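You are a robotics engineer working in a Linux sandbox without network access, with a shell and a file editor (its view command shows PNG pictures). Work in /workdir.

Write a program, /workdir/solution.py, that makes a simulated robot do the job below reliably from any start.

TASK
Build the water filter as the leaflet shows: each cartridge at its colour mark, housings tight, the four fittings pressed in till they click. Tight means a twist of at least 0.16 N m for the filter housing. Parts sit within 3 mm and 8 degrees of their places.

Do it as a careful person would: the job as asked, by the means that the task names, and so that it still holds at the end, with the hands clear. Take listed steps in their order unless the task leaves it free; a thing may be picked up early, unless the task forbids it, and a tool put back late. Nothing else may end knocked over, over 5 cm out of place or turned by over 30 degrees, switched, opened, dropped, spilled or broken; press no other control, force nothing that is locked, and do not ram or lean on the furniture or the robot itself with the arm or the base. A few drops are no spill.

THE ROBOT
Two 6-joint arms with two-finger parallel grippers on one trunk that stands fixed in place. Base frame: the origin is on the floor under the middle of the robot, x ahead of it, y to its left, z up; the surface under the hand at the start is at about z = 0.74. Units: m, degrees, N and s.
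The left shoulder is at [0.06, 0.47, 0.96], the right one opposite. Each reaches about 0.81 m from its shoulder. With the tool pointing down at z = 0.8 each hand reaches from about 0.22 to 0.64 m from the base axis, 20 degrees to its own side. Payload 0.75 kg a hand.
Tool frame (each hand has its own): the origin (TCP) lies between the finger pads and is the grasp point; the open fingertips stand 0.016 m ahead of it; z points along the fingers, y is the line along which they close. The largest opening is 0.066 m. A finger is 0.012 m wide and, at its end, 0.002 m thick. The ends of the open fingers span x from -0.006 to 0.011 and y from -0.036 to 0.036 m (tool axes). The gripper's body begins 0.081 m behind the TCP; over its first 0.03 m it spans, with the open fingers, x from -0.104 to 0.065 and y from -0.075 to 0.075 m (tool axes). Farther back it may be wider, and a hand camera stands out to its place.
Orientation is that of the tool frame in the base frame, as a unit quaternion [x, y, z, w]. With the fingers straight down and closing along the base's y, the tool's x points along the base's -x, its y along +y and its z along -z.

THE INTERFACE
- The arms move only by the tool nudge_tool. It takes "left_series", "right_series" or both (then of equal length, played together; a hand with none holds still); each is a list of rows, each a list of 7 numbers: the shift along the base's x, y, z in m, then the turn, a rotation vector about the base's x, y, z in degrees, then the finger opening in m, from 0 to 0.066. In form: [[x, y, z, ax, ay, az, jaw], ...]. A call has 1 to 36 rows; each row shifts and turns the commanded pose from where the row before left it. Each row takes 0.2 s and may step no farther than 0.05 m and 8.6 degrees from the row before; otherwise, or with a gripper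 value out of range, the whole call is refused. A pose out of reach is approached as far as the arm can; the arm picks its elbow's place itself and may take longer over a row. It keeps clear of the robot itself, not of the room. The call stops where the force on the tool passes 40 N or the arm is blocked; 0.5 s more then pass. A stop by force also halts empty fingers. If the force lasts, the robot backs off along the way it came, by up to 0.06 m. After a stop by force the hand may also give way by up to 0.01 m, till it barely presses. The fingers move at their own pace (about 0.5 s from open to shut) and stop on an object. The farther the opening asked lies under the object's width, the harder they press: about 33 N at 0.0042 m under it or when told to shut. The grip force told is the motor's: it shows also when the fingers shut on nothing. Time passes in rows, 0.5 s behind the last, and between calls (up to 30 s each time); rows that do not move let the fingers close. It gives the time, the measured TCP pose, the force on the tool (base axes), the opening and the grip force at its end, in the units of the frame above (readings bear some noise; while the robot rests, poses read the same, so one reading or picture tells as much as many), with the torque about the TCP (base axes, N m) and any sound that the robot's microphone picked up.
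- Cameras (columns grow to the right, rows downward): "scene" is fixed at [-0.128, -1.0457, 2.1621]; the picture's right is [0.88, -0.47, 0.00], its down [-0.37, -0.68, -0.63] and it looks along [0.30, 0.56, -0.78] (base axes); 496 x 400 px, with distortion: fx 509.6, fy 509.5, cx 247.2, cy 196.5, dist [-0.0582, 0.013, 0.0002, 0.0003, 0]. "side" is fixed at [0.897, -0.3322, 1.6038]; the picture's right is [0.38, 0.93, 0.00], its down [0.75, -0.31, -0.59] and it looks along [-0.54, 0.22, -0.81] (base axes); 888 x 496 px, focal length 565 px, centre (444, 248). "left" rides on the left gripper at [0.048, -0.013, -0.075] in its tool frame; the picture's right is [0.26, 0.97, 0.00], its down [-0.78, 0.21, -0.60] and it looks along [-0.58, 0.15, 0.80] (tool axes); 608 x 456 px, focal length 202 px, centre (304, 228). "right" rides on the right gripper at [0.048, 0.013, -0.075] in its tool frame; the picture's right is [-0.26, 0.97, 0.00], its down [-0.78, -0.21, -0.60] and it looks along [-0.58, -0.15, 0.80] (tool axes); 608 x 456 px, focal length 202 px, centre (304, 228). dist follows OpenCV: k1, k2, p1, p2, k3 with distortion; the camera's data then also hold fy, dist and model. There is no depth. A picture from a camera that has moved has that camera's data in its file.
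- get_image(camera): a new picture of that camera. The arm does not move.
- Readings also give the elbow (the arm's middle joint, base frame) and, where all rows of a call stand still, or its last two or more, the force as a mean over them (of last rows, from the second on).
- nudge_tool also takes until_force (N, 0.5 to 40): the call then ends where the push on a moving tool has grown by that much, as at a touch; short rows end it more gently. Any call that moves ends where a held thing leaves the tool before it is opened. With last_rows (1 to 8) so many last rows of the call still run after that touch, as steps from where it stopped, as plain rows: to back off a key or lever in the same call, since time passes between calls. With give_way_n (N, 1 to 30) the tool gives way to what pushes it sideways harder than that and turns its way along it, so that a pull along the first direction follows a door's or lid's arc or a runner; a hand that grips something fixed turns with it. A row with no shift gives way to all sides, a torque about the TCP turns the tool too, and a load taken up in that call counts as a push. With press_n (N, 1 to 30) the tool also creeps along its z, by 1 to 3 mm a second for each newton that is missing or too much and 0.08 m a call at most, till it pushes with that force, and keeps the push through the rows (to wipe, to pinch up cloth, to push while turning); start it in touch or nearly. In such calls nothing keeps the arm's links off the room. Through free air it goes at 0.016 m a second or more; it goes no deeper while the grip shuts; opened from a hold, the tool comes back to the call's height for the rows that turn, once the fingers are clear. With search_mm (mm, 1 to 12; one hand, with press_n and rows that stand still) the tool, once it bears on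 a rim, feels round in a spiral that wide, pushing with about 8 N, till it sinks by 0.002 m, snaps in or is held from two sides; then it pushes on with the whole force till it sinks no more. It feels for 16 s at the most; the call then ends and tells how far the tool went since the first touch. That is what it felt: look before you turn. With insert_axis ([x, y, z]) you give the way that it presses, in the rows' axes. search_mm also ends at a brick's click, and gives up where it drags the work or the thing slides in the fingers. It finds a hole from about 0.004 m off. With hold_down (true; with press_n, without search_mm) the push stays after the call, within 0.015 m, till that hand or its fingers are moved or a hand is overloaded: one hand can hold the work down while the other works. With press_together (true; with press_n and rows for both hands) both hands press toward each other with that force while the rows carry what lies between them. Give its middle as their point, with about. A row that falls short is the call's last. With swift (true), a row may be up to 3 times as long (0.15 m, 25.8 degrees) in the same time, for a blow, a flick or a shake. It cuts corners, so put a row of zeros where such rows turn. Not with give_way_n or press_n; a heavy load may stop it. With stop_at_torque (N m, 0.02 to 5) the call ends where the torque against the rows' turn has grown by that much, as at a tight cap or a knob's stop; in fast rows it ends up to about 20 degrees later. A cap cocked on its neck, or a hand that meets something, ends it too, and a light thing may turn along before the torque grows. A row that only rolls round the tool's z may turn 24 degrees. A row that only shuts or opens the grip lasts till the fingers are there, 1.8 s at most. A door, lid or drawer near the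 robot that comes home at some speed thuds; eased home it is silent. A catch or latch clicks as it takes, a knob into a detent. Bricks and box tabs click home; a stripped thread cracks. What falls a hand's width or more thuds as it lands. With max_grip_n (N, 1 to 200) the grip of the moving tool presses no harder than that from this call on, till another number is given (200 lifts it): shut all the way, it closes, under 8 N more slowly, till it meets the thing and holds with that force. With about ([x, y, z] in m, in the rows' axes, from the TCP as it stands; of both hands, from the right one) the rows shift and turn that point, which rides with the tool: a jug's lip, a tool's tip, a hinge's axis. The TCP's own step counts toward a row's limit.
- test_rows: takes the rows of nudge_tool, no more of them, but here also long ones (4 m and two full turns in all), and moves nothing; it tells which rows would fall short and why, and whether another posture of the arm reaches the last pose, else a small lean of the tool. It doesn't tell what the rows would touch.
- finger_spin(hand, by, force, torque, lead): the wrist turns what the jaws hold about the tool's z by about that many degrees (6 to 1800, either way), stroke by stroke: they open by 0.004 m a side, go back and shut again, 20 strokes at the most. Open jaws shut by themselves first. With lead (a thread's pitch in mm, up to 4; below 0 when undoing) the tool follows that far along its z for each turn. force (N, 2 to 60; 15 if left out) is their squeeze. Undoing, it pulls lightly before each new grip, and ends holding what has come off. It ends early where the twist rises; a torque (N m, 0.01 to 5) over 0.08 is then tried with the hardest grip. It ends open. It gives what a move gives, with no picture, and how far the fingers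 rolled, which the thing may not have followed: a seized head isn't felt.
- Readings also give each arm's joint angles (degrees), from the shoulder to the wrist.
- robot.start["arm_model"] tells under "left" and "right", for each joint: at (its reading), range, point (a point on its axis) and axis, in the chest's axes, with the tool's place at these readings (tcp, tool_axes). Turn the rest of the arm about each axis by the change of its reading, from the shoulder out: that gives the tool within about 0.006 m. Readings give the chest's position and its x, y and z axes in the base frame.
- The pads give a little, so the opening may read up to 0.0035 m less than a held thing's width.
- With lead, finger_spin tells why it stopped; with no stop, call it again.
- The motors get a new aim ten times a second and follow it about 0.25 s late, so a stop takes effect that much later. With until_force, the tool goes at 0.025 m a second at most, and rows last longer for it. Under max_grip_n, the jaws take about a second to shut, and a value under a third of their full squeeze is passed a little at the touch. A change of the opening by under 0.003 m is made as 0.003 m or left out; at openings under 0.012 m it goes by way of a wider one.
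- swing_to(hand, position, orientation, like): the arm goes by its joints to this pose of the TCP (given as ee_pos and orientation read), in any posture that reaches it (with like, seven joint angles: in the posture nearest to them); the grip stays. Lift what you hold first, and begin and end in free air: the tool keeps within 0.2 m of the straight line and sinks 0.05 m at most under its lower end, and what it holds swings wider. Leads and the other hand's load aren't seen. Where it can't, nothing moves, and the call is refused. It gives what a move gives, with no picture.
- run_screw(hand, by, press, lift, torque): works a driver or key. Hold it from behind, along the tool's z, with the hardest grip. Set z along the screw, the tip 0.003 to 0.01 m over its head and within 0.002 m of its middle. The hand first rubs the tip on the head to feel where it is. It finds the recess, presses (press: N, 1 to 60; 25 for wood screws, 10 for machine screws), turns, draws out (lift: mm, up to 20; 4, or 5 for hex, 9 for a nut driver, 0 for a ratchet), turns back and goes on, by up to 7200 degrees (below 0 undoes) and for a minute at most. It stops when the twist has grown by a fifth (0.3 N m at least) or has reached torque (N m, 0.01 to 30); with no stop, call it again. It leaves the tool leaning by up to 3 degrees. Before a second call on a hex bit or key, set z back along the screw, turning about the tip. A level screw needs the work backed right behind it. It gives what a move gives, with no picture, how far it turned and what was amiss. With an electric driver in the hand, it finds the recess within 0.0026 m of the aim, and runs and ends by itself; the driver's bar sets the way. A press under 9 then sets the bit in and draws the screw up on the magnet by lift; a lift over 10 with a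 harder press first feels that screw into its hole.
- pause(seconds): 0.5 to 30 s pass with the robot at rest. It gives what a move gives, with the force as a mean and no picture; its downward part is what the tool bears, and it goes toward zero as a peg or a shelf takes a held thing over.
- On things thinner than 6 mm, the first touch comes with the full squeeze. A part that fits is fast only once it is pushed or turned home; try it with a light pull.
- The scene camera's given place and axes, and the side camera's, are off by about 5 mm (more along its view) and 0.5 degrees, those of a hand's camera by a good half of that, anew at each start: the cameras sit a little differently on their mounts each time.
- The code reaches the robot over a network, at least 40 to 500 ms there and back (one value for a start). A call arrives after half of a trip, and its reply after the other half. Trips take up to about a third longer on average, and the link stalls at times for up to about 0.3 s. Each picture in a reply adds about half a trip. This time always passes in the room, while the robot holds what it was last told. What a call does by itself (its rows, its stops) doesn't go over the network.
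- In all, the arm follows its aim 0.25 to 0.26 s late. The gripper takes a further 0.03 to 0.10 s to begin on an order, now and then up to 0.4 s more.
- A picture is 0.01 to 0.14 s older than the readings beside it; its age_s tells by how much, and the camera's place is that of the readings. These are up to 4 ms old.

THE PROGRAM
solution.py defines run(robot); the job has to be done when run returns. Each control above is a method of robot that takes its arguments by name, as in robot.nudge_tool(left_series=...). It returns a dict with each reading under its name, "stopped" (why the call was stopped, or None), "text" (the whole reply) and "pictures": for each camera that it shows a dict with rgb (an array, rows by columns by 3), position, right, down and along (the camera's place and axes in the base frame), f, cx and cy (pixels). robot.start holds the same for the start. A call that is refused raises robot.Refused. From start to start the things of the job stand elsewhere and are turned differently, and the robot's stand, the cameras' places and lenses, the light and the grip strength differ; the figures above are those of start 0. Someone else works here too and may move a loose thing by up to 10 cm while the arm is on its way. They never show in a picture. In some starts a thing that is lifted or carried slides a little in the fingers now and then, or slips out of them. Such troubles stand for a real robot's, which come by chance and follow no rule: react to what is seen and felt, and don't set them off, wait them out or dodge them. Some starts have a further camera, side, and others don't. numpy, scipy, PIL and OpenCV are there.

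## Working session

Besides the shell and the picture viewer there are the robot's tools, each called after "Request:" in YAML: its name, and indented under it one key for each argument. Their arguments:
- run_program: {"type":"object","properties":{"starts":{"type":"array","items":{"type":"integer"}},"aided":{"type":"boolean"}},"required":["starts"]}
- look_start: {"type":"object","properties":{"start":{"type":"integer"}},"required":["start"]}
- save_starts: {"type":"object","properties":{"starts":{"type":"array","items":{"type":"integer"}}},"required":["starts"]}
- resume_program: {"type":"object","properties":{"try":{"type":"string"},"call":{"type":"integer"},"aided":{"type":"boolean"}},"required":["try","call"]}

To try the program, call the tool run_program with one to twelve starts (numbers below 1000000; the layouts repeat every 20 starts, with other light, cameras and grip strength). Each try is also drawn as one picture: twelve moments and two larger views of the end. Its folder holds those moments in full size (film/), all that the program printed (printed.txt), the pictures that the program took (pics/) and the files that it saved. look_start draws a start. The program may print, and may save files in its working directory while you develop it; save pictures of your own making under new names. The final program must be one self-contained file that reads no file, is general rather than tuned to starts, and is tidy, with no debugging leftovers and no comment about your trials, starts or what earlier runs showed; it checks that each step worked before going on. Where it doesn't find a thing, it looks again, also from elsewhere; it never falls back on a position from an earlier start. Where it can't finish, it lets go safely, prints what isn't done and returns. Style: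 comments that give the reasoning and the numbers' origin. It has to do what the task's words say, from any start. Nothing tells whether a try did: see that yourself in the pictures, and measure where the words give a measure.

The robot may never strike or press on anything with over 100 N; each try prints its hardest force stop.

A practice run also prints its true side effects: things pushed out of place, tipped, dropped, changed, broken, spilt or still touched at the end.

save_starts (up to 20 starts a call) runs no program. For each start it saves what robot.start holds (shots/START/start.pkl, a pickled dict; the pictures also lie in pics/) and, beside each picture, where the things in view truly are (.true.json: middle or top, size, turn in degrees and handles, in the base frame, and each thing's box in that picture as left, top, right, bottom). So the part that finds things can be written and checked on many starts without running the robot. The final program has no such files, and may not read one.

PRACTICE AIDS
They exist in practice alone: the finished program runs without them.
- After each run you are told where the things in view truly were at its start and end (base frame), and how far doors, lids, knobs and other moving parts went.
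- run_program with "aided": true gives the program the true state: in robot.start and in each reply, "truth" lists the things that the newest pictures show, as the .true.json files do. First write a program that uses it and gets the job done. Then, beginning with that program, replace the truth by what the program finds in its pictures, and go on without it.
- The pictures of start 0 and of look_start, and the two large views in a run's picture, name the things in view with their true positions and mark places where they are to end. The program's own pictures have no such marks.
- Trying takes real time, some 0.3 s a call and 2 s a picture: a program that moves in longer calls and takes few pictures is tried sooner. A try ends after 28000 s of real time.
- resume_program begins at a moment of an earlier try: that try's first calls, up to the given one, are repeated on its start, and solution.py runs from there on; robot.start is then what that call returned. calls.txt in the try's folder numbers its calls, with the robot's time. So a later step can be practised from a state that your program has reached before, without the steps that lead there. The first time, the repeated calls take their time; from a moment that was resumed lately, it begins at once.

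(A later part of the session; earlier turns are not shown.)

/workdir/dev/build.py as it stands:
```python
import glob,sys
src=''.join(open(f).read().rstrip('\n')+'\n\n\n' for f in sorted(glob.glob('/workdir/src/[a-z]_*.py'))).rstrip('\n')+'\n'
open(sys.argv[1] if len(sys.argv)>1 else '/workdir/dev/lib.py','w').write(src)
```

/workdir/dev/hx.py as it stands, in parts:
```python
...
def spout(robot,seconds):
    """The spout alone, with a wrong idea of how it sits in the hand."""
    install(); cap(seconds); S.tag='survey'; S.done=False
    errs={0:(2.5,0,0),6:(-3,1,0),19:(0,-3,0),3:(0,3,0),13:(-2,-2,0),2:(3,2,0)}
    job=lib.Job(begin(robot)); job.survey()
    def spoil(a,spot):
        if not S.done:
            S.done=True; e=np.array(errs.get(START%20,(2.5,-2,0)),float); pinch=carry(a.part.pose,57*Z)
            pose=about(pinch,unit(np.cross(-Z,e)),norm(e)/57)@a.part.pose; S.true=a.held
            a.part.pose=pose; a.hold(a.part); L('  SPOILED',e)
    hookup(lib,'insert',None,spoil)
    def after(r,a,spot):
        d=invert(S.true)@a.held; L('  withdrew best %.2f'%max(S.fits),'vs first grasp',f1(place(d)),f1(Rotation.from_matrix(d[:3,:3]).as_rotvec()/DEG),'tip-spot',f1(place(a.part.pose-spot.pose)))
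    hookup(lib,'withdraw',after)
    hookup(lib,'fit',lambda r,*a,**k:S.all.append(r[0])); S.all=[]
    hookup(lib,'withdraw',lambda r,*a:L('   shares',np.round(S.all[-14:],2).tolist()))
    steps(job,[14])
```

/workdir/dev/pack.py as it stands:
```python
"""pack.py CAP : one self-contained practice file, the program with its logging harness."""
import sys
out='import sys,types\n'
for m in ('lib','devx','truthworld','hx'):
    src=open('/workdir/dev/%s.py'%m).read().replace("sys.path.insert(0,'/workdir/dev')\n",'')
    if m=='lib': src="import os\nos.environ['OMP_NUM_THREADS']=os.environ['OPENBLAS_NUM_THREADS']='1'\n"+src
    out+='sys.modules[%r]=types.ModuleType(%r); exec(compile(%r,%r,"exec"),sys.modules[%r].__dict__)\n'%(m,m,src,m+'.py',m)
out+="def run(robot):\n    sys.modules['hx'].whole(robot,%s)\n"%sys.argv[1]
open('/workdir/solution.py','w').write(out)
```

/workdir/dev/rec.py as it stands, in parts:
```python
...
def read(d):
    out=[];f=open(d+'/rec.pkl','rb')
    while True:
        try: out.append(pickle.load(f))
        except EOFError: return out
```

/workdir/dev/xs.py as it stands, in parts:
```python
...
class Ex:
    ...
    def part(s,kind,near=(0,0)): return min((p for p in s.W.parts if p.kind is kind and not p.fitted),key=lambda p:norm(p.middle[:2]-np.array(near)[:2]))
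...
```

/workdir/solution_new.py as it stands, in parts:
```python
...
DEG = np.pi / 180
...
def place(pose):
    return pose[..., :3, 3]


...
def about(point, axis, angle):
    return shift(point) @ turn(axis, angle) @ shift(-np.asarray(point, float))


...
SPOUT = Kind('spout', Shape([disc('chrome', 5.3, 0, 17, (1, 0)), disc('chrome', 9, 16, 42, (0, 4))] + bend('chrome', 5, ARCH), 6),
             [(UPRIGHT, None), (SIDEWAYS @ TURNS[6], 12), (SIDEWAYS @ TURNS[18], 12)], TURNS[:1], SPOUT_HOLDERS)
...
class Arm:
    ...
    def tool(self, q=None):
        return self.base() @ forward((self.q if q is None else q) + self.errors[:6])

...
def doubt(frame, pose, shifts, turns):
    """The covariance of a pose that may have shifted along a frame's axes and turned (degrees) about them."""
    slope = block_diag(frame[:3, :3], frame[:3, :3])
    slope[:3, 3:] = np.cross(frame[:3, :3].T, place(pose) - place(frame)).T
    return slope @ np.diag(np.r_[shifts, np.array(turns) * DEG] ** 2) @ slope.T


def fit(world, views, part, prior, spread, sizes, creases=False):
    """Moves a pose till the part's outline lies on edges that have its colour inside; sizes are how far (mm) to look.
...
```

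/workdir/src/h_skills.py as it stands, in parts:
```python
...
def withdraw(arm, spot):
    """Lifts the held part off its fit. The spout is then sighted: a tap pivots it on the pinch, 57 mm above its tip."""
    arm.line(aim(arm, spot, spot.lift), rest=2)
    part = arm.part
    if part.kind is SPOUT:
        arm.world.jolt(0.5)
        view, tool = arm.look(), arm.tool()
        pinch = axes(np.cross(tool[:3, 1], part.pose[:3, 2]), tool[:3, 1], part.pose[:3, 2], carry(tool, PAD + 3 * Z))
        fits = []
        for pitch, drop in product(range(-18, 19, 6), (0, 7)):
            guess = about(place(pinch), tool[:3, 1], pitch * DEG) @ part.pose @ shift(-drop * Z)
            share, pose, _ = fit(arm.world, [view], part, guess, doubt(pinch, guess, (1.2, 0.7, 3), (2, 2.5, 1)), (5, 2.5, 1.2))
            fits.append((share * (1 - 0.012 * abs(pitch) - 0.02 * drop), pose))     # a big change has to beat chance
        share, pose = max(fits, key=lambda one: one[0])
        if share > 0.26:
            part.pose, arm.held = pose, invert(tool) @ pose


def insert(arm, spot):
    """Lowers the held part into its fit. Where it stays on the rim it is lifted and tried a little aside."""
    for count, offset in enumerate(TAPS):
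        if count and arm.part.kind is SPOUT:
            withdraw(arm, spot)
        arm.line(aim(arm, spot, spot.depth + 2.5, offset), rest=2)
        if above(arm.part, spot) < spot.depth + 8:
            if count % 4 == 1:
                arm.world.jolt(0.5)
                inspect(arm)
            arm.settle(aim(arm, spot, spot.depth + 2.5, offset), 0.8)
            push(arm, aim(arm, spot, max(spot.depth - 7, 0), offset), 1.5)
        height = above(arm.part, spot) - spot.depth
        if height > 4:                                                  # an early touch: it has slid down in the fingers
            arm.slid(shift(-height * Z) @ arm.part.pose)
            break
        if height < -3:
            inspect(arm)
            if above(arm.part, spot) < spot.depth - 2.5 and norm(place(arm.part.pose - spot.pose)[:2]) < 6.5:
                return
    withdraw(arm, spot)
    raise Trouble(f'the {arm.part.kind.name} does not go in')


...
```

```bash
cd /workdir && cat src/i_job.py; ls runs | tail -8; cat runs/039_start173/printed.txt | cut -c1-220 | tail -50
```

```text
# ------------------------------------------------------------------- the job
PARK = np.array([0, -30, 115, 0, 80, 0]) * DEG
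# The left hand's poses for a look round (the right hand's are mirrored): place, then in degrees the heading
# away from the arm's own, the lean from upright, and the roll. They vary so as to calibrate the arm.
SURVEY = [((20, 150, 230), 0, 5, 0), ((60, 90, 190), 20, 30, 0), ((40, 120, 210), -20, 15, 70), ((110, 60, 190), -25, 45, 0),
          ((210, 230, 220), 0, 25, -50), ((200, 360, 220), 10, 20, 20), ((30, 420, 200), 20, 10, -30), ((-10, 290, 200), 0, 10, 0)]
# Parts with telling colours are sought first, so that they are masked when the others are.
STOCK = [CARTRIDGES[2], *[PLUG] * 3, *[HOUSING] * 3, CARTRIDGES[1], *[SEAL] * 3, CARTRIDGES[0], WHEEL, ELBOW, METER, SPOUT]
STATIONS = np.array(list(product((30, 250), range(-440, 441, 220), [0])))      # where a search looks
# A seal on its seat, and the ways it can hang on the neck instead: tilted by so much, sunk, and off towards its low side.
HANGING = np.array([UPRIGHT] + [yaw @ shift((aside, 0, 18)) @ turn(Y, tilt * DEG) @ shift(-sunk * Z) for yaw in TURNS[::3]
                                for tilt, sunk, aside in ((10, 4, 0), (20, 2, 1), (33, 1, 1), (36, 1, 8), (34, 3, 16))])
TIME_LIMIT = 3000                                                      # s; about twice what the whole job takes
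SURE = 0.65                                                            # look-alikes reach a quality of 0.6 at most


def outlook(arm, at, swing, lean, roll):
    """A survey pose, drawn back towards the shoulder till it is in reach."""
    side = SIDES[arm.name]
    at = np.array(at) * [1, side, 1]
    away = unit((at - place(arm.base())) * [1, 1, 0])
    tools = (shift(at - np.arange(0, 300, 20)[:, None] * away) @ turn(Z, np.arctan2(away[1], away[0]) + side * swing * DEG)
             @ turn(Y, np.pi - lean * DEG) @ turn(Z, side * roll * DEG))
    return tools[np.argmax(slack(arm.joints(tools)) > 0)]


def workspace(points, margin=0):
    return (np.abs(points[..., 0] - 160) < 240 + margin) & (np.abs(points[..., 1]) < 560 + margin)


def seated(part, seat):
    return norm(part.middle - carry(seat.pose, part.shape.middle)) < 5 and abs(part.pose[2, 2]) > 0.98


class Job:
    def __init__(self, robot):
        fixed = [name for name in robot.start['pictures'] if name not in SIDES]
        pictures = [robot.start['pictures'][name] for name in fixed]
        for _ in range(3):
            stand, share = find_board([View(picture, camera_pose(picture)) for picture in pictures])
            if share > 0.4:
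                break
            pictures = [robot.get_image(camera=name)['pictures'][name] for name in fixed]
        else:
            raise Trouble('the board is not in sight')
        self.world, self.deadline = World(stand), robot.start['time'] + TIME_LIMIT
        self.faults = Trouble, robot.Refused, ValueError                # the last: a fit or a choice with nothing to go on
        self.arms = [Arm(robot, name, self.world) for name in SIDES]

    def park(self, *arms):
        for arm in arms:
            if np.abs(arm.q - PARK).max() > 3 * DEG:
                travel(arm, arm.tool(PARK))

    def clear(self, arm):
        """One arm works at a time; the other waits in front of its shoulder."""
        self.park(*[other for other in self.arms if other is not arm])

    def move(self, arm, tool):
        if arm.reply['time'] > self.deadline:
            self.deadline = np.inf                                      # what is left is the safe retreat
            raise TimeoutError('it is taking too long')
        self.clear(arm)
        travel(arm, tool)

    # -- finding the parts
    def survey(self):
        """Calibrates both arms and finds the leaflet, the marks and every part."""
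        views, world = [], self.world
        for arm in self.arms:
            arm.sight_fingers(arm.look())
            arm.follow(np.linspace(arm.q, PARK, 30)[1:])
        for arm in self.arms:
            for pose in SURVEY:
                arm.follow(np.linspace(arm.q, arm.joints(outlook(arm, *pose)), 30)[1:])
                views.append(arm.look())
                arm.sight_fingers(views[-1])
            arm.follow(np.linspace(arm.q, PARK, 30)[1:])
        find_leaflet(world, views)
        for kind in STOCK:
            world.parts.append(Part(kind, shift(-999 * Z)))
            self.seek(world.parts[-1], views, zone=workspace)
        for part in world.parts:
            if part.quality < 0.9:
                self.seek(part, views, [part.pose], workspace)
            if part.quality < SURE:
                part.lost, part.misses = True, 2
        for part in world.parts:
            with suppress(Trouble):                                     # it may show once other parts are out of the way
                if part.lost:
                    self.hunt(part)
        closer = islice(self.looks((MANIFOLD[0][0] - 30, 55, 0)), 5)
        while not read_marks(world, views):
            views.append(next(closer, None))
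            if not views[-1]:
                raise Trouble('the colour marks are not to be read')
        self.marks = read_marks(world, views)

    def looks(self, target, without=()):
        """Pictures of a point from above, each from another side."""
        for arm, tool in vantages(self.world, self.arms, np.array(target), without):
            self.move(arm, tool)
            yield arm.look()

    def seek(self, part, views, hints=(), zone=None):
        part.quality, part.pose, part.spread = find(self.world, views, part, hints, zone)
        if part.kind is METER:
            part.oriented = False
            part.pose = part.pose @ read_dial(self.world, views, part)
        if part.kind is SPOUT and part.pose[2, 2] > 0.95:                # a hole fixes its stem better than pictures do
            for holder in SPOUT_HOLDERS:
                pose = standing(self.world, holder, turn(Z, heading(part.pose)))
                if norm(place(pose - part.pose)) < 8:
                    pinned = doubt(pose, pose, (0.3, 0.3, 0.3), (0.7, 0.7, 10))
                    pose = fit(self.world, views, part, pose, pinned, (10, 5, 2.5, 1.2))[1]
                    part.pose = standing(self.world, holder, turn(Z, heading(pose)))
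                    part.quality += 0.15                                # and a look-alike will hardly stand just there

    def confirm(self, part, view):
        """Whether the part is where it is thought to be; if so, its pose is refined."""
        if presence(self.world, view, part) < 0.3:
            return False
        spread = part.spread + doubt(shift(part.middle), part.pose, (1, 1, 0.2), (0.5, 0.5, 2))
        if part.kind is not SPOUT:                                      # chrome from the side misleads
            _, part.pose, part.spread = fit(self.world, [view], part, part.pose, spread, (5, 2.5, 1.2))
        if part.kind is METER:
            part.pose = part.pose @ read_dial(self.world, [view], part)
        return True

    def gone(self, part, view):
        """Whether a loose part ought to be in plain view and is not: someone may have put it in the hand's way."""
        return (not (part.fitted or part.verified or part.lost) and norm(part.middle - view.eye) < 280
                and view.sees(carry(part.pose, part.shape.skin), self.world, [part]).mean() > 0.6
                and colour_score([Evidence(view, self.world, part)], part.shape, part.pose[None])[0] < -0.2
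                and presence(self.world, view, part) < 0.2)

    def hunt(self, part, hints=()):
        """Looks for a part where it was; then, round by round, at one look-alike and over one more stretch of the table."""
        def unvisited(points, margin=0):
            return workspace(points, margin) & (norm((points[..., None, :] - visited)[..., :2]).min(-1) > 50 - margin)

        visited, hints = [np.maximum(part.middle, (-np.inf, -np.inf, 0))], [part.pose, *hints]
        sides, stations = self.looks(visited[0], [part]), sorted(STATIONS, key=lambda at: -norm(at - visited[0]))
        close, far = list(islice(sides, 4 if part.kind is SPOUT else 2)), []          # thin chrome takes more pictures
        while True:
            self.seek(part, close + far, hints, workspace)
            found = (part.quality > max(SURE + 0.16 - 0.015 * len(close + far), SURE - 0.07)
                     and any(view.shows(part.middle) and norm(view.eye - part.middle) < 300 for view in close + far))
            if found:
                part.misses = 0
            elif part.misses < 2 or not stations:
                # Where the part is expected less will do: a fair match in several views or, as in shade, just its outline.
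                found = len(close + far) > 4 and part.quality > SURE - 0.15 and norm(part.middle - visited[0]) < 20
                if not found:
                    self.seek(part, close, hints)
                    found = any(presence(self.world, view, part) > 0.3 for view in close)
            twins = [other for other in self.world.parts if other.kind is part.kind and other is not part and not other.lost]
            if found and all(norm(twin.middle - part.middle) > 12 for twin in twins):
                part.lost, part.verified = False, True
                part.oriented |= part.kind is SPOUT
                return
            if not stations:
                part.pose, part.lost = hints[0], True
                raise Trouble(f'the {part.kind.name} is not to be found')
            close += islice(sides, len(close) < 4)
            self.seek(part, close + far, zone=unvisited)
            visited.append(part.middle)
            for target in (visited[-1], stations.pop()):
                far += islice(self.looks(target, [part]), 1)

    # -- moving them
    def pick(self, arm, part, row):
        """Takes the part, unless the look from just above shows that the plan no longer fits."""
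        kind = part.kind
        grasp = kind.grasps[row, taking_costs(self.world, arm, part)[row].argmin()]
        planned, back = part.pose @ grasp, shift(-kind.back[row] * Z)
        arm.jaw, arm.row = kind.jaw[row], row
        self.move(arm, planned @ back)
        view = arm.look()
        if not (self.confirm(part, view) or part.verified):
            return self.hunt(part)
        for other in self.world.parts:
            if other is not part and self.gone(other, view):
                return self.hunt(other)
        tool = part.pose @ grasp
        change = difference(tool, planned)
        if norm(change[:3]) > 6 or norm(change[3:]) > 8 * DEG:
            return
        arm.settle(tool @ back, 2.5)
        arm.line(tool, rest=2)
        arm.settle(tool, 1.4, 1)
        arm.grip(0)
        arm.send(max_grip_n=200)
        part.verified = False
        # The jaws centre a part between them; a seal also rolls till the pinch is on its diameter.
        miss = place(arm.tool() - tool)
        part.pose = shift(miss * [1, 1, 0] if kind is SEAL else miss @ tool[:3, 1] * tool[:3, 1]) @ part.pose
        arm.hold(part)
        if not (arm.holds(kind.width[row]) and draw(arm)):
            let_go(arm, kind.jaw[row], kind.back[row])
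            part.lost, part.misses = True, part.misses + 1
            raise Trouble(f'the {kind.name} does not come with the hand')
        inspect(arm)

    def hover(self, arm, spot):
        """Carries the held part above a spot. Gives whether it can be put there the way it now sits in the hand."""
        for _ in range(3):
            costs = placing_costs(self.world, arm, spot)
            if np.isinf(costs.min()):
                break
            miss = difference(arm.part.pose, shift(spot.lift * Z) @ spot.pose)
            if np.isfinite(costs[0]) and norm(miss[:3]) < 8 and norm(miss[3:]) < 10 * DEG:
                arm.settle(aim(arm, spot, spot.lift), 3)
                return True
            arm.regard(invert(arm.part.kind.symmetry[costs.argmin()]))
            self.move(arm, aim(arm, spot, spot.lift))
            inspect(arm)
        return False

    def put(self, arm, spot, skill):
        part = arm.part
        skill(arm, spot)
        let_go(arm, part.kind.jaw[arm.row], part.kind.back[arm.row])
        part.pose = spot.pose if spot.world else resting(self.world, part.shape, spot.pose)
        part.misses, part.vain = 0, []
        part.oriented &= part.kind is not METER                         # it may roll or turn as it is let go
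        lean = 3 if spot.depth else 0.3                                 # the board pins its height and tilt
        part.spread = doubt(shift(part.middle), part.pose, (1.5, 1.5, lean / 3), (lean, lean, 5))

    def bring(self, part, goal, skill, patience=2):
        """Takes a part to its goal, by stopovers if need be, and puts it in with the skill. Plans anew after each step."""
        spots, enough = [goal], 8
        for _ in range(20):
            upright = part.pose[2, 2] > 0.9 and not any(arm.part for arm in self.arms)
            if part.lost or (upright and not part.verified and not part.oriented):
                self.hunt(part)
            try:
                enough, arm, row, spots = route(self.world, self.arms, part, goal, spots[:-1], enough + 1)
            except Blocked:
                if not patience or any(arm.part for arm in self.arms):
                    raise
                self.make_room(part, goal, patience - 1)
                continue
            if not arm.part:
                self.pick(arm, part, row)
            elif self.hover(arm, spots[0]):
                spot = spots.pop(0)
                final = spot is goal and (part.oriented or skill is lower)
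                self.put(arm, spot, skill if final else lower)
                if final:
                    return arm
        raise Trouble(f'the {part.kind.name} does not get to its place')

    def possible(self, part, goal, without):
        """Whether the part could be brought to its goal if some others were gone."""
        parts, self.world.parts = self.world.parts, [other for other in self.world.parts if other not in without]
        try:
            return bool(route(self.world, self.arms, part, goal, enough=40))
        except Blocked:
            return False
        finally:
            self.world.parts = parts

    def effort(self, part, goal):
        """The cost of bringing a part in one go; where that cannot be, a high one."""
        here, there = (np.array([grasp_costs(self.world, arm, part, spot).min(1) for arm in self.arms])
                       for spot in (Spot(part.pose), goal))
        return goal.cost + min((here + there).min(), 30 + here.min())

    def make_room(self, part, goal, patience):
        """Puts aside a loose part that keeps this one from its goal."""
        near = sorted((other for other in self.world.parts if other is not part and not other.fitted),
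                      key=lambda other: norm(other.middle - [part.middle, place(goal.pose)]).min() - other.shape.radius)[:4]
        for count, other in enumerate(near):
            if self.possible(part, goal, near[:count + 1]):
                home = other.pose
                for spot in sorted(islice(stopovers(self.world, other), 40), key=lambda spot: self.effort(other, spot))[:12]:
                    other.pose = spot.pose
                    helps = self.possible(part, goal, near[:count])
                    other.pose = home
                    if helps:
                        return self.bring(other, spot, lower, patience)
        raise Blocked(f'no room to bring the {part.kind.name} to its place')

    def recover(self):
        """After trouble: a part that is still held is put down, to be taken anew, and a hand near the work backs off."""
        for arm in self.arms:
            part, arm.rows = arm.part, []
            arm.reset_aim()
            if part and not part.fitted and arm.holds(part.kind.width[arm.row]):
                spot = min(islice(stopovers(self.world, part, [(shift(-place(part.pose)) @ part.pose, 40)]), 120),
                           key=lambda spot: spot.cost + 2 * spot.depth + placing_costs(self.world, arm, spot).min())
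                if not self.hover(arm, spot):
                    raise Trouble(f'no place to put down the {part.kind.name}')
                self.put(arm, spot, lower)
            elif part or arm.clearance(arm.tool()[None], arm.width, [], 20)[0] < 12:
                let_go(arm, arm.width + 14, 45)
                if part and not part.fitted:
                    part.lost, part.misses = True, part.misses + 1

    def persist(self, action, *arguments):
        """Tries something up to eight times."""
        for attempt in range(8):
            try:
                if attempt:
                    self.recover()
                return action(*arguments)
            except self.faults as trouble:
                last = trouble
        raise last

    # -- the steps
    def check(self, arm, part, seat):
        """Makes sure by pictures that the part is on its seat."""
        self.seek(part, [arm.look()], [seat.pose])
        if part.quality < 0.4 or not seated(part, seat):
            part.pose = seat.pose
            self.hunt(part)
            if not seated(part, seat):
                raise Trouble(f'the {part.kind.name} does not sit right')

    def bed(self, seal, goal):
        """Gets a seal over its neck and down to the deck, which it may fail to drop to."""
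        seat = Spot(shift((DECK - NECK_TOP) * Z) @ goal.local, world=self.world)
        for _ in range(10):
            if seal.lost:
                self.hunt(seal, seat.pose @ HANGING)
            if seated(seal, seat):
                return seat
            if norm((seal.middle - place(seat.pose))[:2]) < 5 and abs(seal.pose[2, 2]) > np.cos(27 * DEG):
                arm, tools = best_tamp(self.world, self.arms, seal, seat)    # lifted by one side, it would lock on the neck
                self.clear(arm)
                tamp(arm, tools)
            else:
                self.seek(seal, [self.bring(seal, goal, hook).look()], seat.pose @ HANGING)
                if seal.quality > 0.4 and seated(seal, seat):
                    return seat
            seal.pose, seal.lost = seat.pose, True
        raise Trouble('the seal does not sit right')

    def install(self, part, goal, skill):
        """Brings a part to its place and makes sure that it sits there."""
        if skill is hook:
            goal = self.bed(part, goal)
        elif not part.fitted:
            arm = self.bring(part, goal, skill)
            if skill is press and not part.fitted:
                raise Trouble(f'the {part.kind.name} did not click')
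            if skill is lower and part.kind is not HOUSING:
                self.check(arm, part, goal)
        part.pose, part.fitted = goal.pose, True

    def screw(self, housing, neck):
        """Turns a housing on in brisk strokes, and for the last part in short steps, till it is tight.

        The twist reads up to 0.17 N m from the wrist's friction alone. Over the last 30 degrees it rises to about
        0.4 N m, and then comes a hard stop, where a light grip slips before the manifold is dragged round.
        """
        world, seat = self.world, Spot(shift(neck + 40 * Z), world=self.world)
        arm, grasp, longest = best_stroke(world, self.arms, seat)
        start = shift(THREAD * max(1 - housing.turned / HOME, 0) * Z) @ seat.pose @ grasp
        arm.jaw, short, strain = OPEN, 7 * DEG, 0.0
        self.move(arm, start @ shift(-50 * Z))
        arm.look()
        arm.line(start, rest=2)
        while strain < 0.35:
            if housing.turned > HOME + 500 * DEG:
                raise Trouble('the housing does not get tight')
            azimuth = min(longest / 2, max(HOME - housing.turned, 25 * DEG))
            sweep(arm, seat, grasp, azimuth, housing.turned, 1, rest=2)
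            world.jolt(0.3)
            arm.look()
            arm.grip(0)
            while strain < 0.35 and azimuth > short / 2 - longest / 2:
                left = HOME - 25 * DEG - housing.turned
                brisk = left > short
                azimuth = max(azimuth - max(left, short), -longest / 2)
                housing.turned += sweep(arm, seat, grasp, azimuth, housing.turned, 1 if brisk else 0.3, rest=1 if brisk else 2,
                                        bend=arm.bend(-2 * Z, place(seat.pose)), max_grip_n=200 if brisk else 20)
                if not arm.holds(52):
                    raise Trouble('the fingers missed the housing')
                strain = 0.0 if brisk else max(strain + arm.twist - 0.24, 0)      # single readings scatter by 0.1
            arm.relax()
            arm.grip(OPEN)
        housing.pose, housing.tight = seat.pose, True
        let_go(arm, OPEN, 50)
        world.jolt(2)
        next(self.looks(carry(world.manifold, np.array([*SOCKETS['meter'], DECK]))))

    def steps(self):
        """The leaflet's steps in their order: kind of part, spot and skill. The middle neck is the hardest to get at.

        The spout's tube rolls by up to 4 degrees to the left in the pads as it is lifted, and is fast once it has clicked.
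        """
        def spot(at, z, lift, depth, yaw=0, tilt=0):
            return Spot(shift((*at[:2], z)) @ turn(Z, yaw * DEG), lift, depth, world=self.world, tilt=tilt)

        necks, marks = ([row[k] for k in (1, 0, 2)] for row in (NECKS, self.marks))
        return ([(SEAL, spot(neck, NECK_TOP, 17, 0, tilt=12), hook) for neck in necks]
                + [(mark, spot(neck, 36, 32, 22), lower) for neck, mark in zip(necks, marks)]
                + [(PLUG, spot(neck, 108, 22, 12), lower) for neck in necks]
                + [(HOUSING, spot(neck, 40 + THREAD, 92, 5.4), lower) for neck in necks]
                + [(ELBOW, spot(SOCKETS['elbow'], 31.6, 26, 16, 180), press), (METER, spot(SOCKETS['meter'], 31.6, 26, 16), press),
                   (SPOUT, spot(SOCKETS['spout'], 31, 38, 16, -92), press), (WHEEL, spot(SOCKETS['wheel'], 40, 23, 13), press)])

    def do(self, kind, goal, skill):
        loose = [part for part in self.world.parts if part.kind is kind and not part.fitted]
        if loose:
            part = min(loose, key=lambda part: self.effort(part, goal) + 100 * part.lost)
            part.verified, part.oriented = False, kind not in (METER, SPOUT)       # it may have been brushed since
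            self.persist(self.install, part, goal, skill)
            if kind is HOUSING:
                self.persist(self.screw, part, place(goal.local) * [1, 1, 0])

    def retire(self):
        """Leaves the hands empty and clear of the work. A part for which no place is found goes straight down."""
        if any(arm.part for arm in self.arms):
            with suppress(*self.faults):
                self.persist(self.recover)
        for arm in self.arms:
            with suppress(*self.faults):
                if arm.part:
                    arm.line(aim(arm, Spot(resting(self.world, arm.part.shape, arm.part.pose))), may_stop=True, until_force=15)
                    let_go(arm, arm.width + 14, 45)
                self.persist(self.park, arm)


def run(robot):
    cv2.setNumThreads(1)                                                # waiting threads would count as time in the room
    job = None
    try:
        job = Job(robot)
        job.survey()
        steps = job.steps()
        for step in steps + steps[-len(FITTINGS):]:                     # again for a fitting that has been knocked loose
            job.do(*step)
    except (Trouble, robot.Refused, ValueError, TimeoutError) as trouble:
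        print(f'Stopped: {trouble}.')
    undone = list(STOCK)
    if job:
        job.retire()
        for part in job.world.parts:
            if part.fitted and part.tight:
                undone.remove(part.kind)
    print('Not done: ' + ', '.join(kind.name for kind in undone) if undone else 'The filter is built.')
038_start176
038_start179
039_start160
039_start162
039_start163
039_start166
039_start173
039_start179
```

```bash
cd /workdir && cp -r src bak/src_039 && python3 - <<'E'
p='src/h_skills.py'; s=open(p).read()
old=s[s.index("        for pitch, drop in product(range(-18, 19, 6), (0, 7)):"):s.index("        share, pose = max(fits, key=lambda one: one[0])")]
new='''        for pitch in range(-24, 25, 4):
            guess = about(place(pinch), tool[:3, 1], pitch * DEG) @ part.pose
            share, pose, _ = fit(arm.world, [view], part, guess, doubt(pinch, guess, (0.7, 0.7, 0.7), (2, 2.5, 1)), (5, 2.5, 1.2))
            fits.append((share * (1 - 0.008 * abs(pitch)), pose))       # a big change has to beat chance
'''
s=s.replace(old,new)
s=s.replace("        if height < -3:\n","        if height < (-6 if arm.part.kind is SPOUT else -3):             # a spout that pivots on the rim sinks a little, too\n")
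open(p,'w').write(s)
p='dev/hx.py'; s=open(p).read()
s=s.replace("errs={0:(2.5,0,0),6:(-3,1,0),19:(0,-3,0),3:(0,3,0),13:(-2,-2,0),2:(3,2,0)}","errs={0:(5,0,0),6:(-4.5,1.5,0),19:(0,-5,0),3:(0,5,0),13:(-2,-2,0),2:(3,2,0)}")
open(p,'w').write(s)
E
sed -n '/^def cap/,/^def [a-z]/p' dev/hx.py | head -20
python3 dev/build.py solution_new.py && python3 dev/build.py && python3 dev/pack.py 480 && sed -i "s/sys.modules\['hx'\].whole(robot,480)/sys.modules['hx'].spout(robot,480)/" solution.py && tail -2 solution.py | cut -c1-200
```

```text
def cap(seconds):
    def late(*a,**k):
        if time.time()-T0>seconds: raise Late()
    hookup(lib.Arm,'send',None,late)
def steps(job,chosen,after=None):
def run(robot):
    sys.modules['hx'].spout(robot,480)
```

Request:
run_program:
  starts: [173,160,166,179]
  aided: true

```text
start 173: the program ran to its end; ended at 205 s after 71 calls; force stops 0; side effects: none; picture: runs/040_start173/film.png
truly, at the start (base frame, m): housing seal middle [0.371, 0.198, 0.765], turned -90.0 degrees; white sediment cartridge middle [0.427, 0.408, 0.793], turned -99.0 degrees; blue end plug middle [0.432, 0.274, 0.763], turned 102.0 degrees; housing seal middle [0.371, 0.11, 0.765], turned -90.0 degrees; black carbon cartridge middle [0.348, 0.487, 0.793], turned 11.0 degrees; blue end plug middle [0.677, 0.4, 0.752], turned 171.0 degrees; housing seal middle [0.371, 0.022, 0.765], turned -90.0 degrees; orange scale cartridge middle [0.382, 0.328, 0.793], turned -100.0 degrees; blue end plug middle [0.363, 0.406, 0.763], turned 75.0 degrees; filter housing middle [0.552, 0.343, 0.779], turned -20.0 degrees; filter housing middle [0.561, 0.435, 0.8], turned -90.0 degrees; filter housing middle [0.561, -0.115, 0.8], turned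 -90.0 degrees; chrome spout middle [0.561, -0.23, 0.822], turned -90.0 degrees; black handwheel middle [0.35, -0.069, 0.761], turned 9.0 degrees; inlet elbow middle [0.503, -0.268, 0.759], turned -90.0 degrees; flow meter middle [0.476, -0.18, 0.769], turned 179.0 degrees
truly, at the end (base frame, m): housing seal middle [0.371, 0.198, 0.765], turned -90.0 degrees; white sediment cartridge middle [0.427, 0.408, 0.793], turned -99.0 degrees; blue end plug middle [0.432, 0.274, 0.763], turned 102.0 degrees; housing seal middle [0.371, 0.11, 0.765], turned -90.0 degrees; black carbon cartridge middle [0.348, 0.487, 0.793], turned 11.0 degrees; blue end plug middle [0.677, 0.4, 0.752], turned 171.0 degrees; housing seal middle [0.371, 0.022, 0.765], turned -90.0 degrees; orange scale cartridge middle [0.382, 0.328, 0.793], turned -100.0 degrees; blue end plug middle [0.363, 0.406, 0.763], turned 75.0 degrees; filter housing middle [0.552, 0.343, 0.779], turned -20.0 degrees; filter housing middle [0.561, 0.435, 0.8], turned -90.0 degrees; filter housing middle [0.561, -0.115, 0.8], turned -90.0 degrees; chrome spout middle [0.574, -0.052, 0.856], turned -90.0 degrees; black handwheel middle [0.35, -0.069, 0.761], turned 9.0 degrees; inlet elbow middle [0.503, -0.268, 0.759], turned -90.0 degrees; flow meter middle [0.476, -0.18, 0.769], turned 179.0 degrees

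start 160: the program ran to its end; ended at 191 s after 73 calls; force stops 0; side effects: none; picture: runs/040_start160/film.png
truly, at the start (base frame, m): housing seal middle [0.321, -0.002, 0.765], turned -90.0 degrees; white sediment cartridge middle [0.425, 0.189, 0.793], turned 14.0 degrees; blue end plug middle [0.3, 0.262, 0.763], turned -130.0 degrees; housing seal middle [0.321, -0.09, 0.765], turned -90.0 degrees; black carbon cartridge middle [0.409, 0.321, 0.793], turned 151.0 degrees; blue end plug middle [0.364, 0.055, 0.763], turned -105.0 degrees; housing seal middle [0.321, -0.178, 0.765], turned -90.0 degrees; orange scale cartridge middle [0.431, 0.128, 0.793], turned -18.0 degrees; blue end plug middle [0.387, 0.249, 0.763], turned 130.0 degrees; filter housing middle [0.504, 0.13, 0.779], turned -89.0 degrees; filter housing middle [0.539, 0.252, 0.779], turned -1.0 degrees; filter housing middle [0.469, -0.311, 0.779], turned 57.0 degrees; chrome spout middle [0.511, -0.43, 0.822], turned -90.0 degrees; black handwheel middle [0.386, -0.117, 0.761], turned -110.0 degrees; inlet elbow middle [0.326, -0.454, 0.759], turned 94.0 degrees; flow meter middle [0.367, -0.317, 0.769], turned 68.0 degrees
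truly, at the end (base frame, m): housing seal middle [0.321, -0.002, 0.765], turned -90.0 degrees; white sediment cartridge middle [0.425, 0.189, 0.793], turned 14.0 degrees; blue end plug middle [0.3, 0.262, 0.763], turned -130.0 degrees; housing seal middle [0.321, -0.09, 0.765], turned -90.0 degrees; black carbon cartridge middle [0.409, 0.321, 0.793], turned 151.0 degrees; blue end plug middle [0.364, 0.055, 0.763], turned -105.0 degrees; housing seal middle [0.321, -0.178, 0.765], turned -90.0 degrees; orange scale cartridge middle [0.431, 0.128, 0.793], turned -18.0 degrees; blue end plug middle [0.387, 0.249, 0.763], turned 130.0 degrees; filter housing middle [0.504, 0.131, 0.779], turned -89.0 degrees; filter housing middle [0.539, 0.252, 0.779], turned -1.0 degrees; filter housing middle [0.469, -0.311, 0.779], turned 57.0 degrees; chrome spout middle [0.523, -0.253, 0.856], turned -92.0 degrees; black handwheel middle [0.386, -0.117, 0.761], turned -110.0 degrees; inlet elbow middle [0.326, -0.454, 0.759], turned 94.0 degrees; flow meter middle [0.367, -0.317, 0.769], turned 68.0 degrees

start 166: the program ran to its end; ended at 211 s after 85 calls; force stops 0; side effects: none; picture: runs/040_start166/film.png
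truly, at the start (base frame, m): housing seal middle [0.371, 0.148, 0.765], turned -90.0 degrees; white sediment cartridge middle [0.52, 0.377, 0.793], turned -94.0 degrees; blue end plug middle [0.412, 0.367, 0.763], turned -79.0 degrees; housing seal middle [0.371, 0.06, 0.765], turned -90.0 degrees; black carbon cartridge middle [0.469, 0.449, 0.793], turned -96.0 degrees; blue end plug middle [0.466, 0.33, 0.763], turned -108.0 degrees; housing seal middle [0.371, -0.028, 0.765], turned -90.0 degrees; orange scale cartridge middle [0.437, 0.262, 0.793], turned 158.0 degrees; blue end plug middle [0.337, 0.397, 0.763], turned -8.0 degrees; filter housing middle [0.584, 0.296, 0.779], turned -2.0 degrees; filter housing middle [0.612, 0.391, 0.778], turned 76.0 degrees; filter housing middle [0.561, -0.165, 0.8], turned -90.0 degrees; chrome spout middle [0.561, -0.28, 0.822], turned -90.0 degrees; black handwheel middle [0.318, -0.231, 0.755], turned 26.0 degrees; inlet elbow middle [0.503, -0.183, 0.759], turned 71.0 degrees; flow meter middle [0.405, -0.306, 0.769], turned 162.0 degrees
truly, at the end (base frame, m): housing seal middle [0.371, 0.148, 0.765], turned -90.0 degrees; white sediment cartridge middle [0.52, 0.377, 0.793], turned -94.0 degrees; blue end plug middle [0.412, 0.367, 0.763], turned -79.0 degrees; housing seal middle [0.371, 0.06, 0.765], turned -90.0 degrees; black carbon cartridge middle [0.469, 0.449, 0.793], turned -96.0 degrees; blue end plug middle [0.466, 0.33, 0.763], turned -108.0 degrees; housing seal middle [0.371, -0.028, 0.765], turned -90.0 degrees; orange scale cartridge middle [0.437, 0.262, 0.793], turned 158.0 degrees; blue end plug middle [0.337, 0.397, 0.763], turned -8.0 degrees; filter housing middle [0.584, 0.296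, 0.779], turned -2.0 degrees; filter housing middle [0.612, 0.391, 0.778], turned 76.0 degrees; filter housing middle [0.561, -0.165, 0.8], turned -90.0 degrees; chrome spout middle [0.575, -0.103, 0.856], turned -88.0 degrees; black handwheel middle [0.318, -0.231, 0.755], turned 26.0 degrees; inlet elbow middle [0.503, -0.183, 0.759], turned 71.0 degrees; flow meter middle [0.405, -0.306, 0.769], turned 162.0 degrees

start 179: the program ran to its end; ended at 220 s after 83 calls; force stops 0; side effects: none; picture: runs/040_start179/film.png
truly, at the start (base frame, m): housing seal middle [0.421, 0.048, 0.765], turned -90.0 degrees; white sediment cartridge middle [0.5, 0.26, 0.793], turned -10.0 degrees; blue end plug middle [0.385, 0.173, 0.763], turned 0.0 degrees; housing seal middle [0.421, -0.04, 0.765], turned -90.0 degrees; black carbon cartridge middle [0.406, 0.369, 0.793], turned -15.0 degrees; blue end plug middle [0.442, 0.192, 0.763], turned 33.0 degrees; housing seal middle [0.421, -0.128, 0.765], turned -90.0 degrees; orange scale cartridge middle [0.531, 0.202, 0.793], turned -11.0 degrees; blue end plug middle [0.394, 0.266, 0.763], turned -111.0 degrees; filter housing middle [0.646, 0.217, 0.778], turned 67.0 degrees; filter housing middle [0.611, 0.285, 0.8], turned -90.0 degrees; filter housing middle [0.611, -0.265, 0.8], turned -90.0 degrees; chrome spout middle [0.611, -0.38, 0.822], turned -90.0 degrees; black handwheel middle [0.487, -0.132, 0.761], turned -6.0 degrees; inlet elbow middle [0.451, -0.369, 0.759], turned -172.0 degrees; flow meter middle [0.522, -0.315, 0.769], turned 113.0 degrees
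truly, at the end (base frame, m): housing seal middle [0.421, 0.048, 0.765], turned -90.0 degrees; white sediment cartridge middle [0.5, 0.26, 0.793], turned -10.0 degrees; blue end plug middle [0.385, 0.173, 0.763], turned 0.0 degrees; housing seal middle [0.421, -0.04, 0.765], turned -90.0 degrees; black carbon cartridge middle [0.406, 0.369, 0.793], turned -15.0 degrees; blue end plug middle [0.442, 0.192, 0.763], turned 33.0 degrees; housing seal middle [0.421, -0.128, 0.765], turned -90.0 degrees; orange scale cartridge middle [0.531, 0.202, 0.793], turned -11.0 degrees; blue end plug middle [0.394, 0.266, 0.763], turned -111.0 degrees; filter housing middle [0.646, 0.218, 0.777], turned 69.0 degrees; filter housing middle [0.611, 0.285, 0.8], turned -90.0 degrees; filter housing middle [0.611, -0.265, 0.8], turned -90.0 degrees; chrome spout middle [0.623, -0.203, 0.856], turned -91.0 degrees; black handwheel middle [0.487, -0.132, 0.761], turned -6.0 degrees; inlet elbow middle [0.451, -0.369, 0.759], turned -172.0 degrees; flow meter middle [0.522, -0.315, 0.769], turned 113.0 degrees
```

```bash
cd /workdir && cp solution.py bak/harness_040.py && python3 dev/build.py solution.py && python3 -c "import solution; print('ok', solution.run)" && for d in runs/040_*; do echo == $d; grep -v "^ *shares" $d/printed.txt | cut -c1-200 | sed -n '/SPOILED/,$p' | head -60; done
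```

```text
ok <function run at 0x7f1eb1b2f240>
== runs/040_start160
== runs/040_start166
== runs/040_start173
== runs/040_start179
```

```bash
cd /workdir; for d in runs/040_*; do echo == $d; cut -c1-210 $d/printed.txt | tail -42; done
```

```text
== runs/040_start160
== runs/040_start166
== runs/040_start173
== runs/040_start179
```

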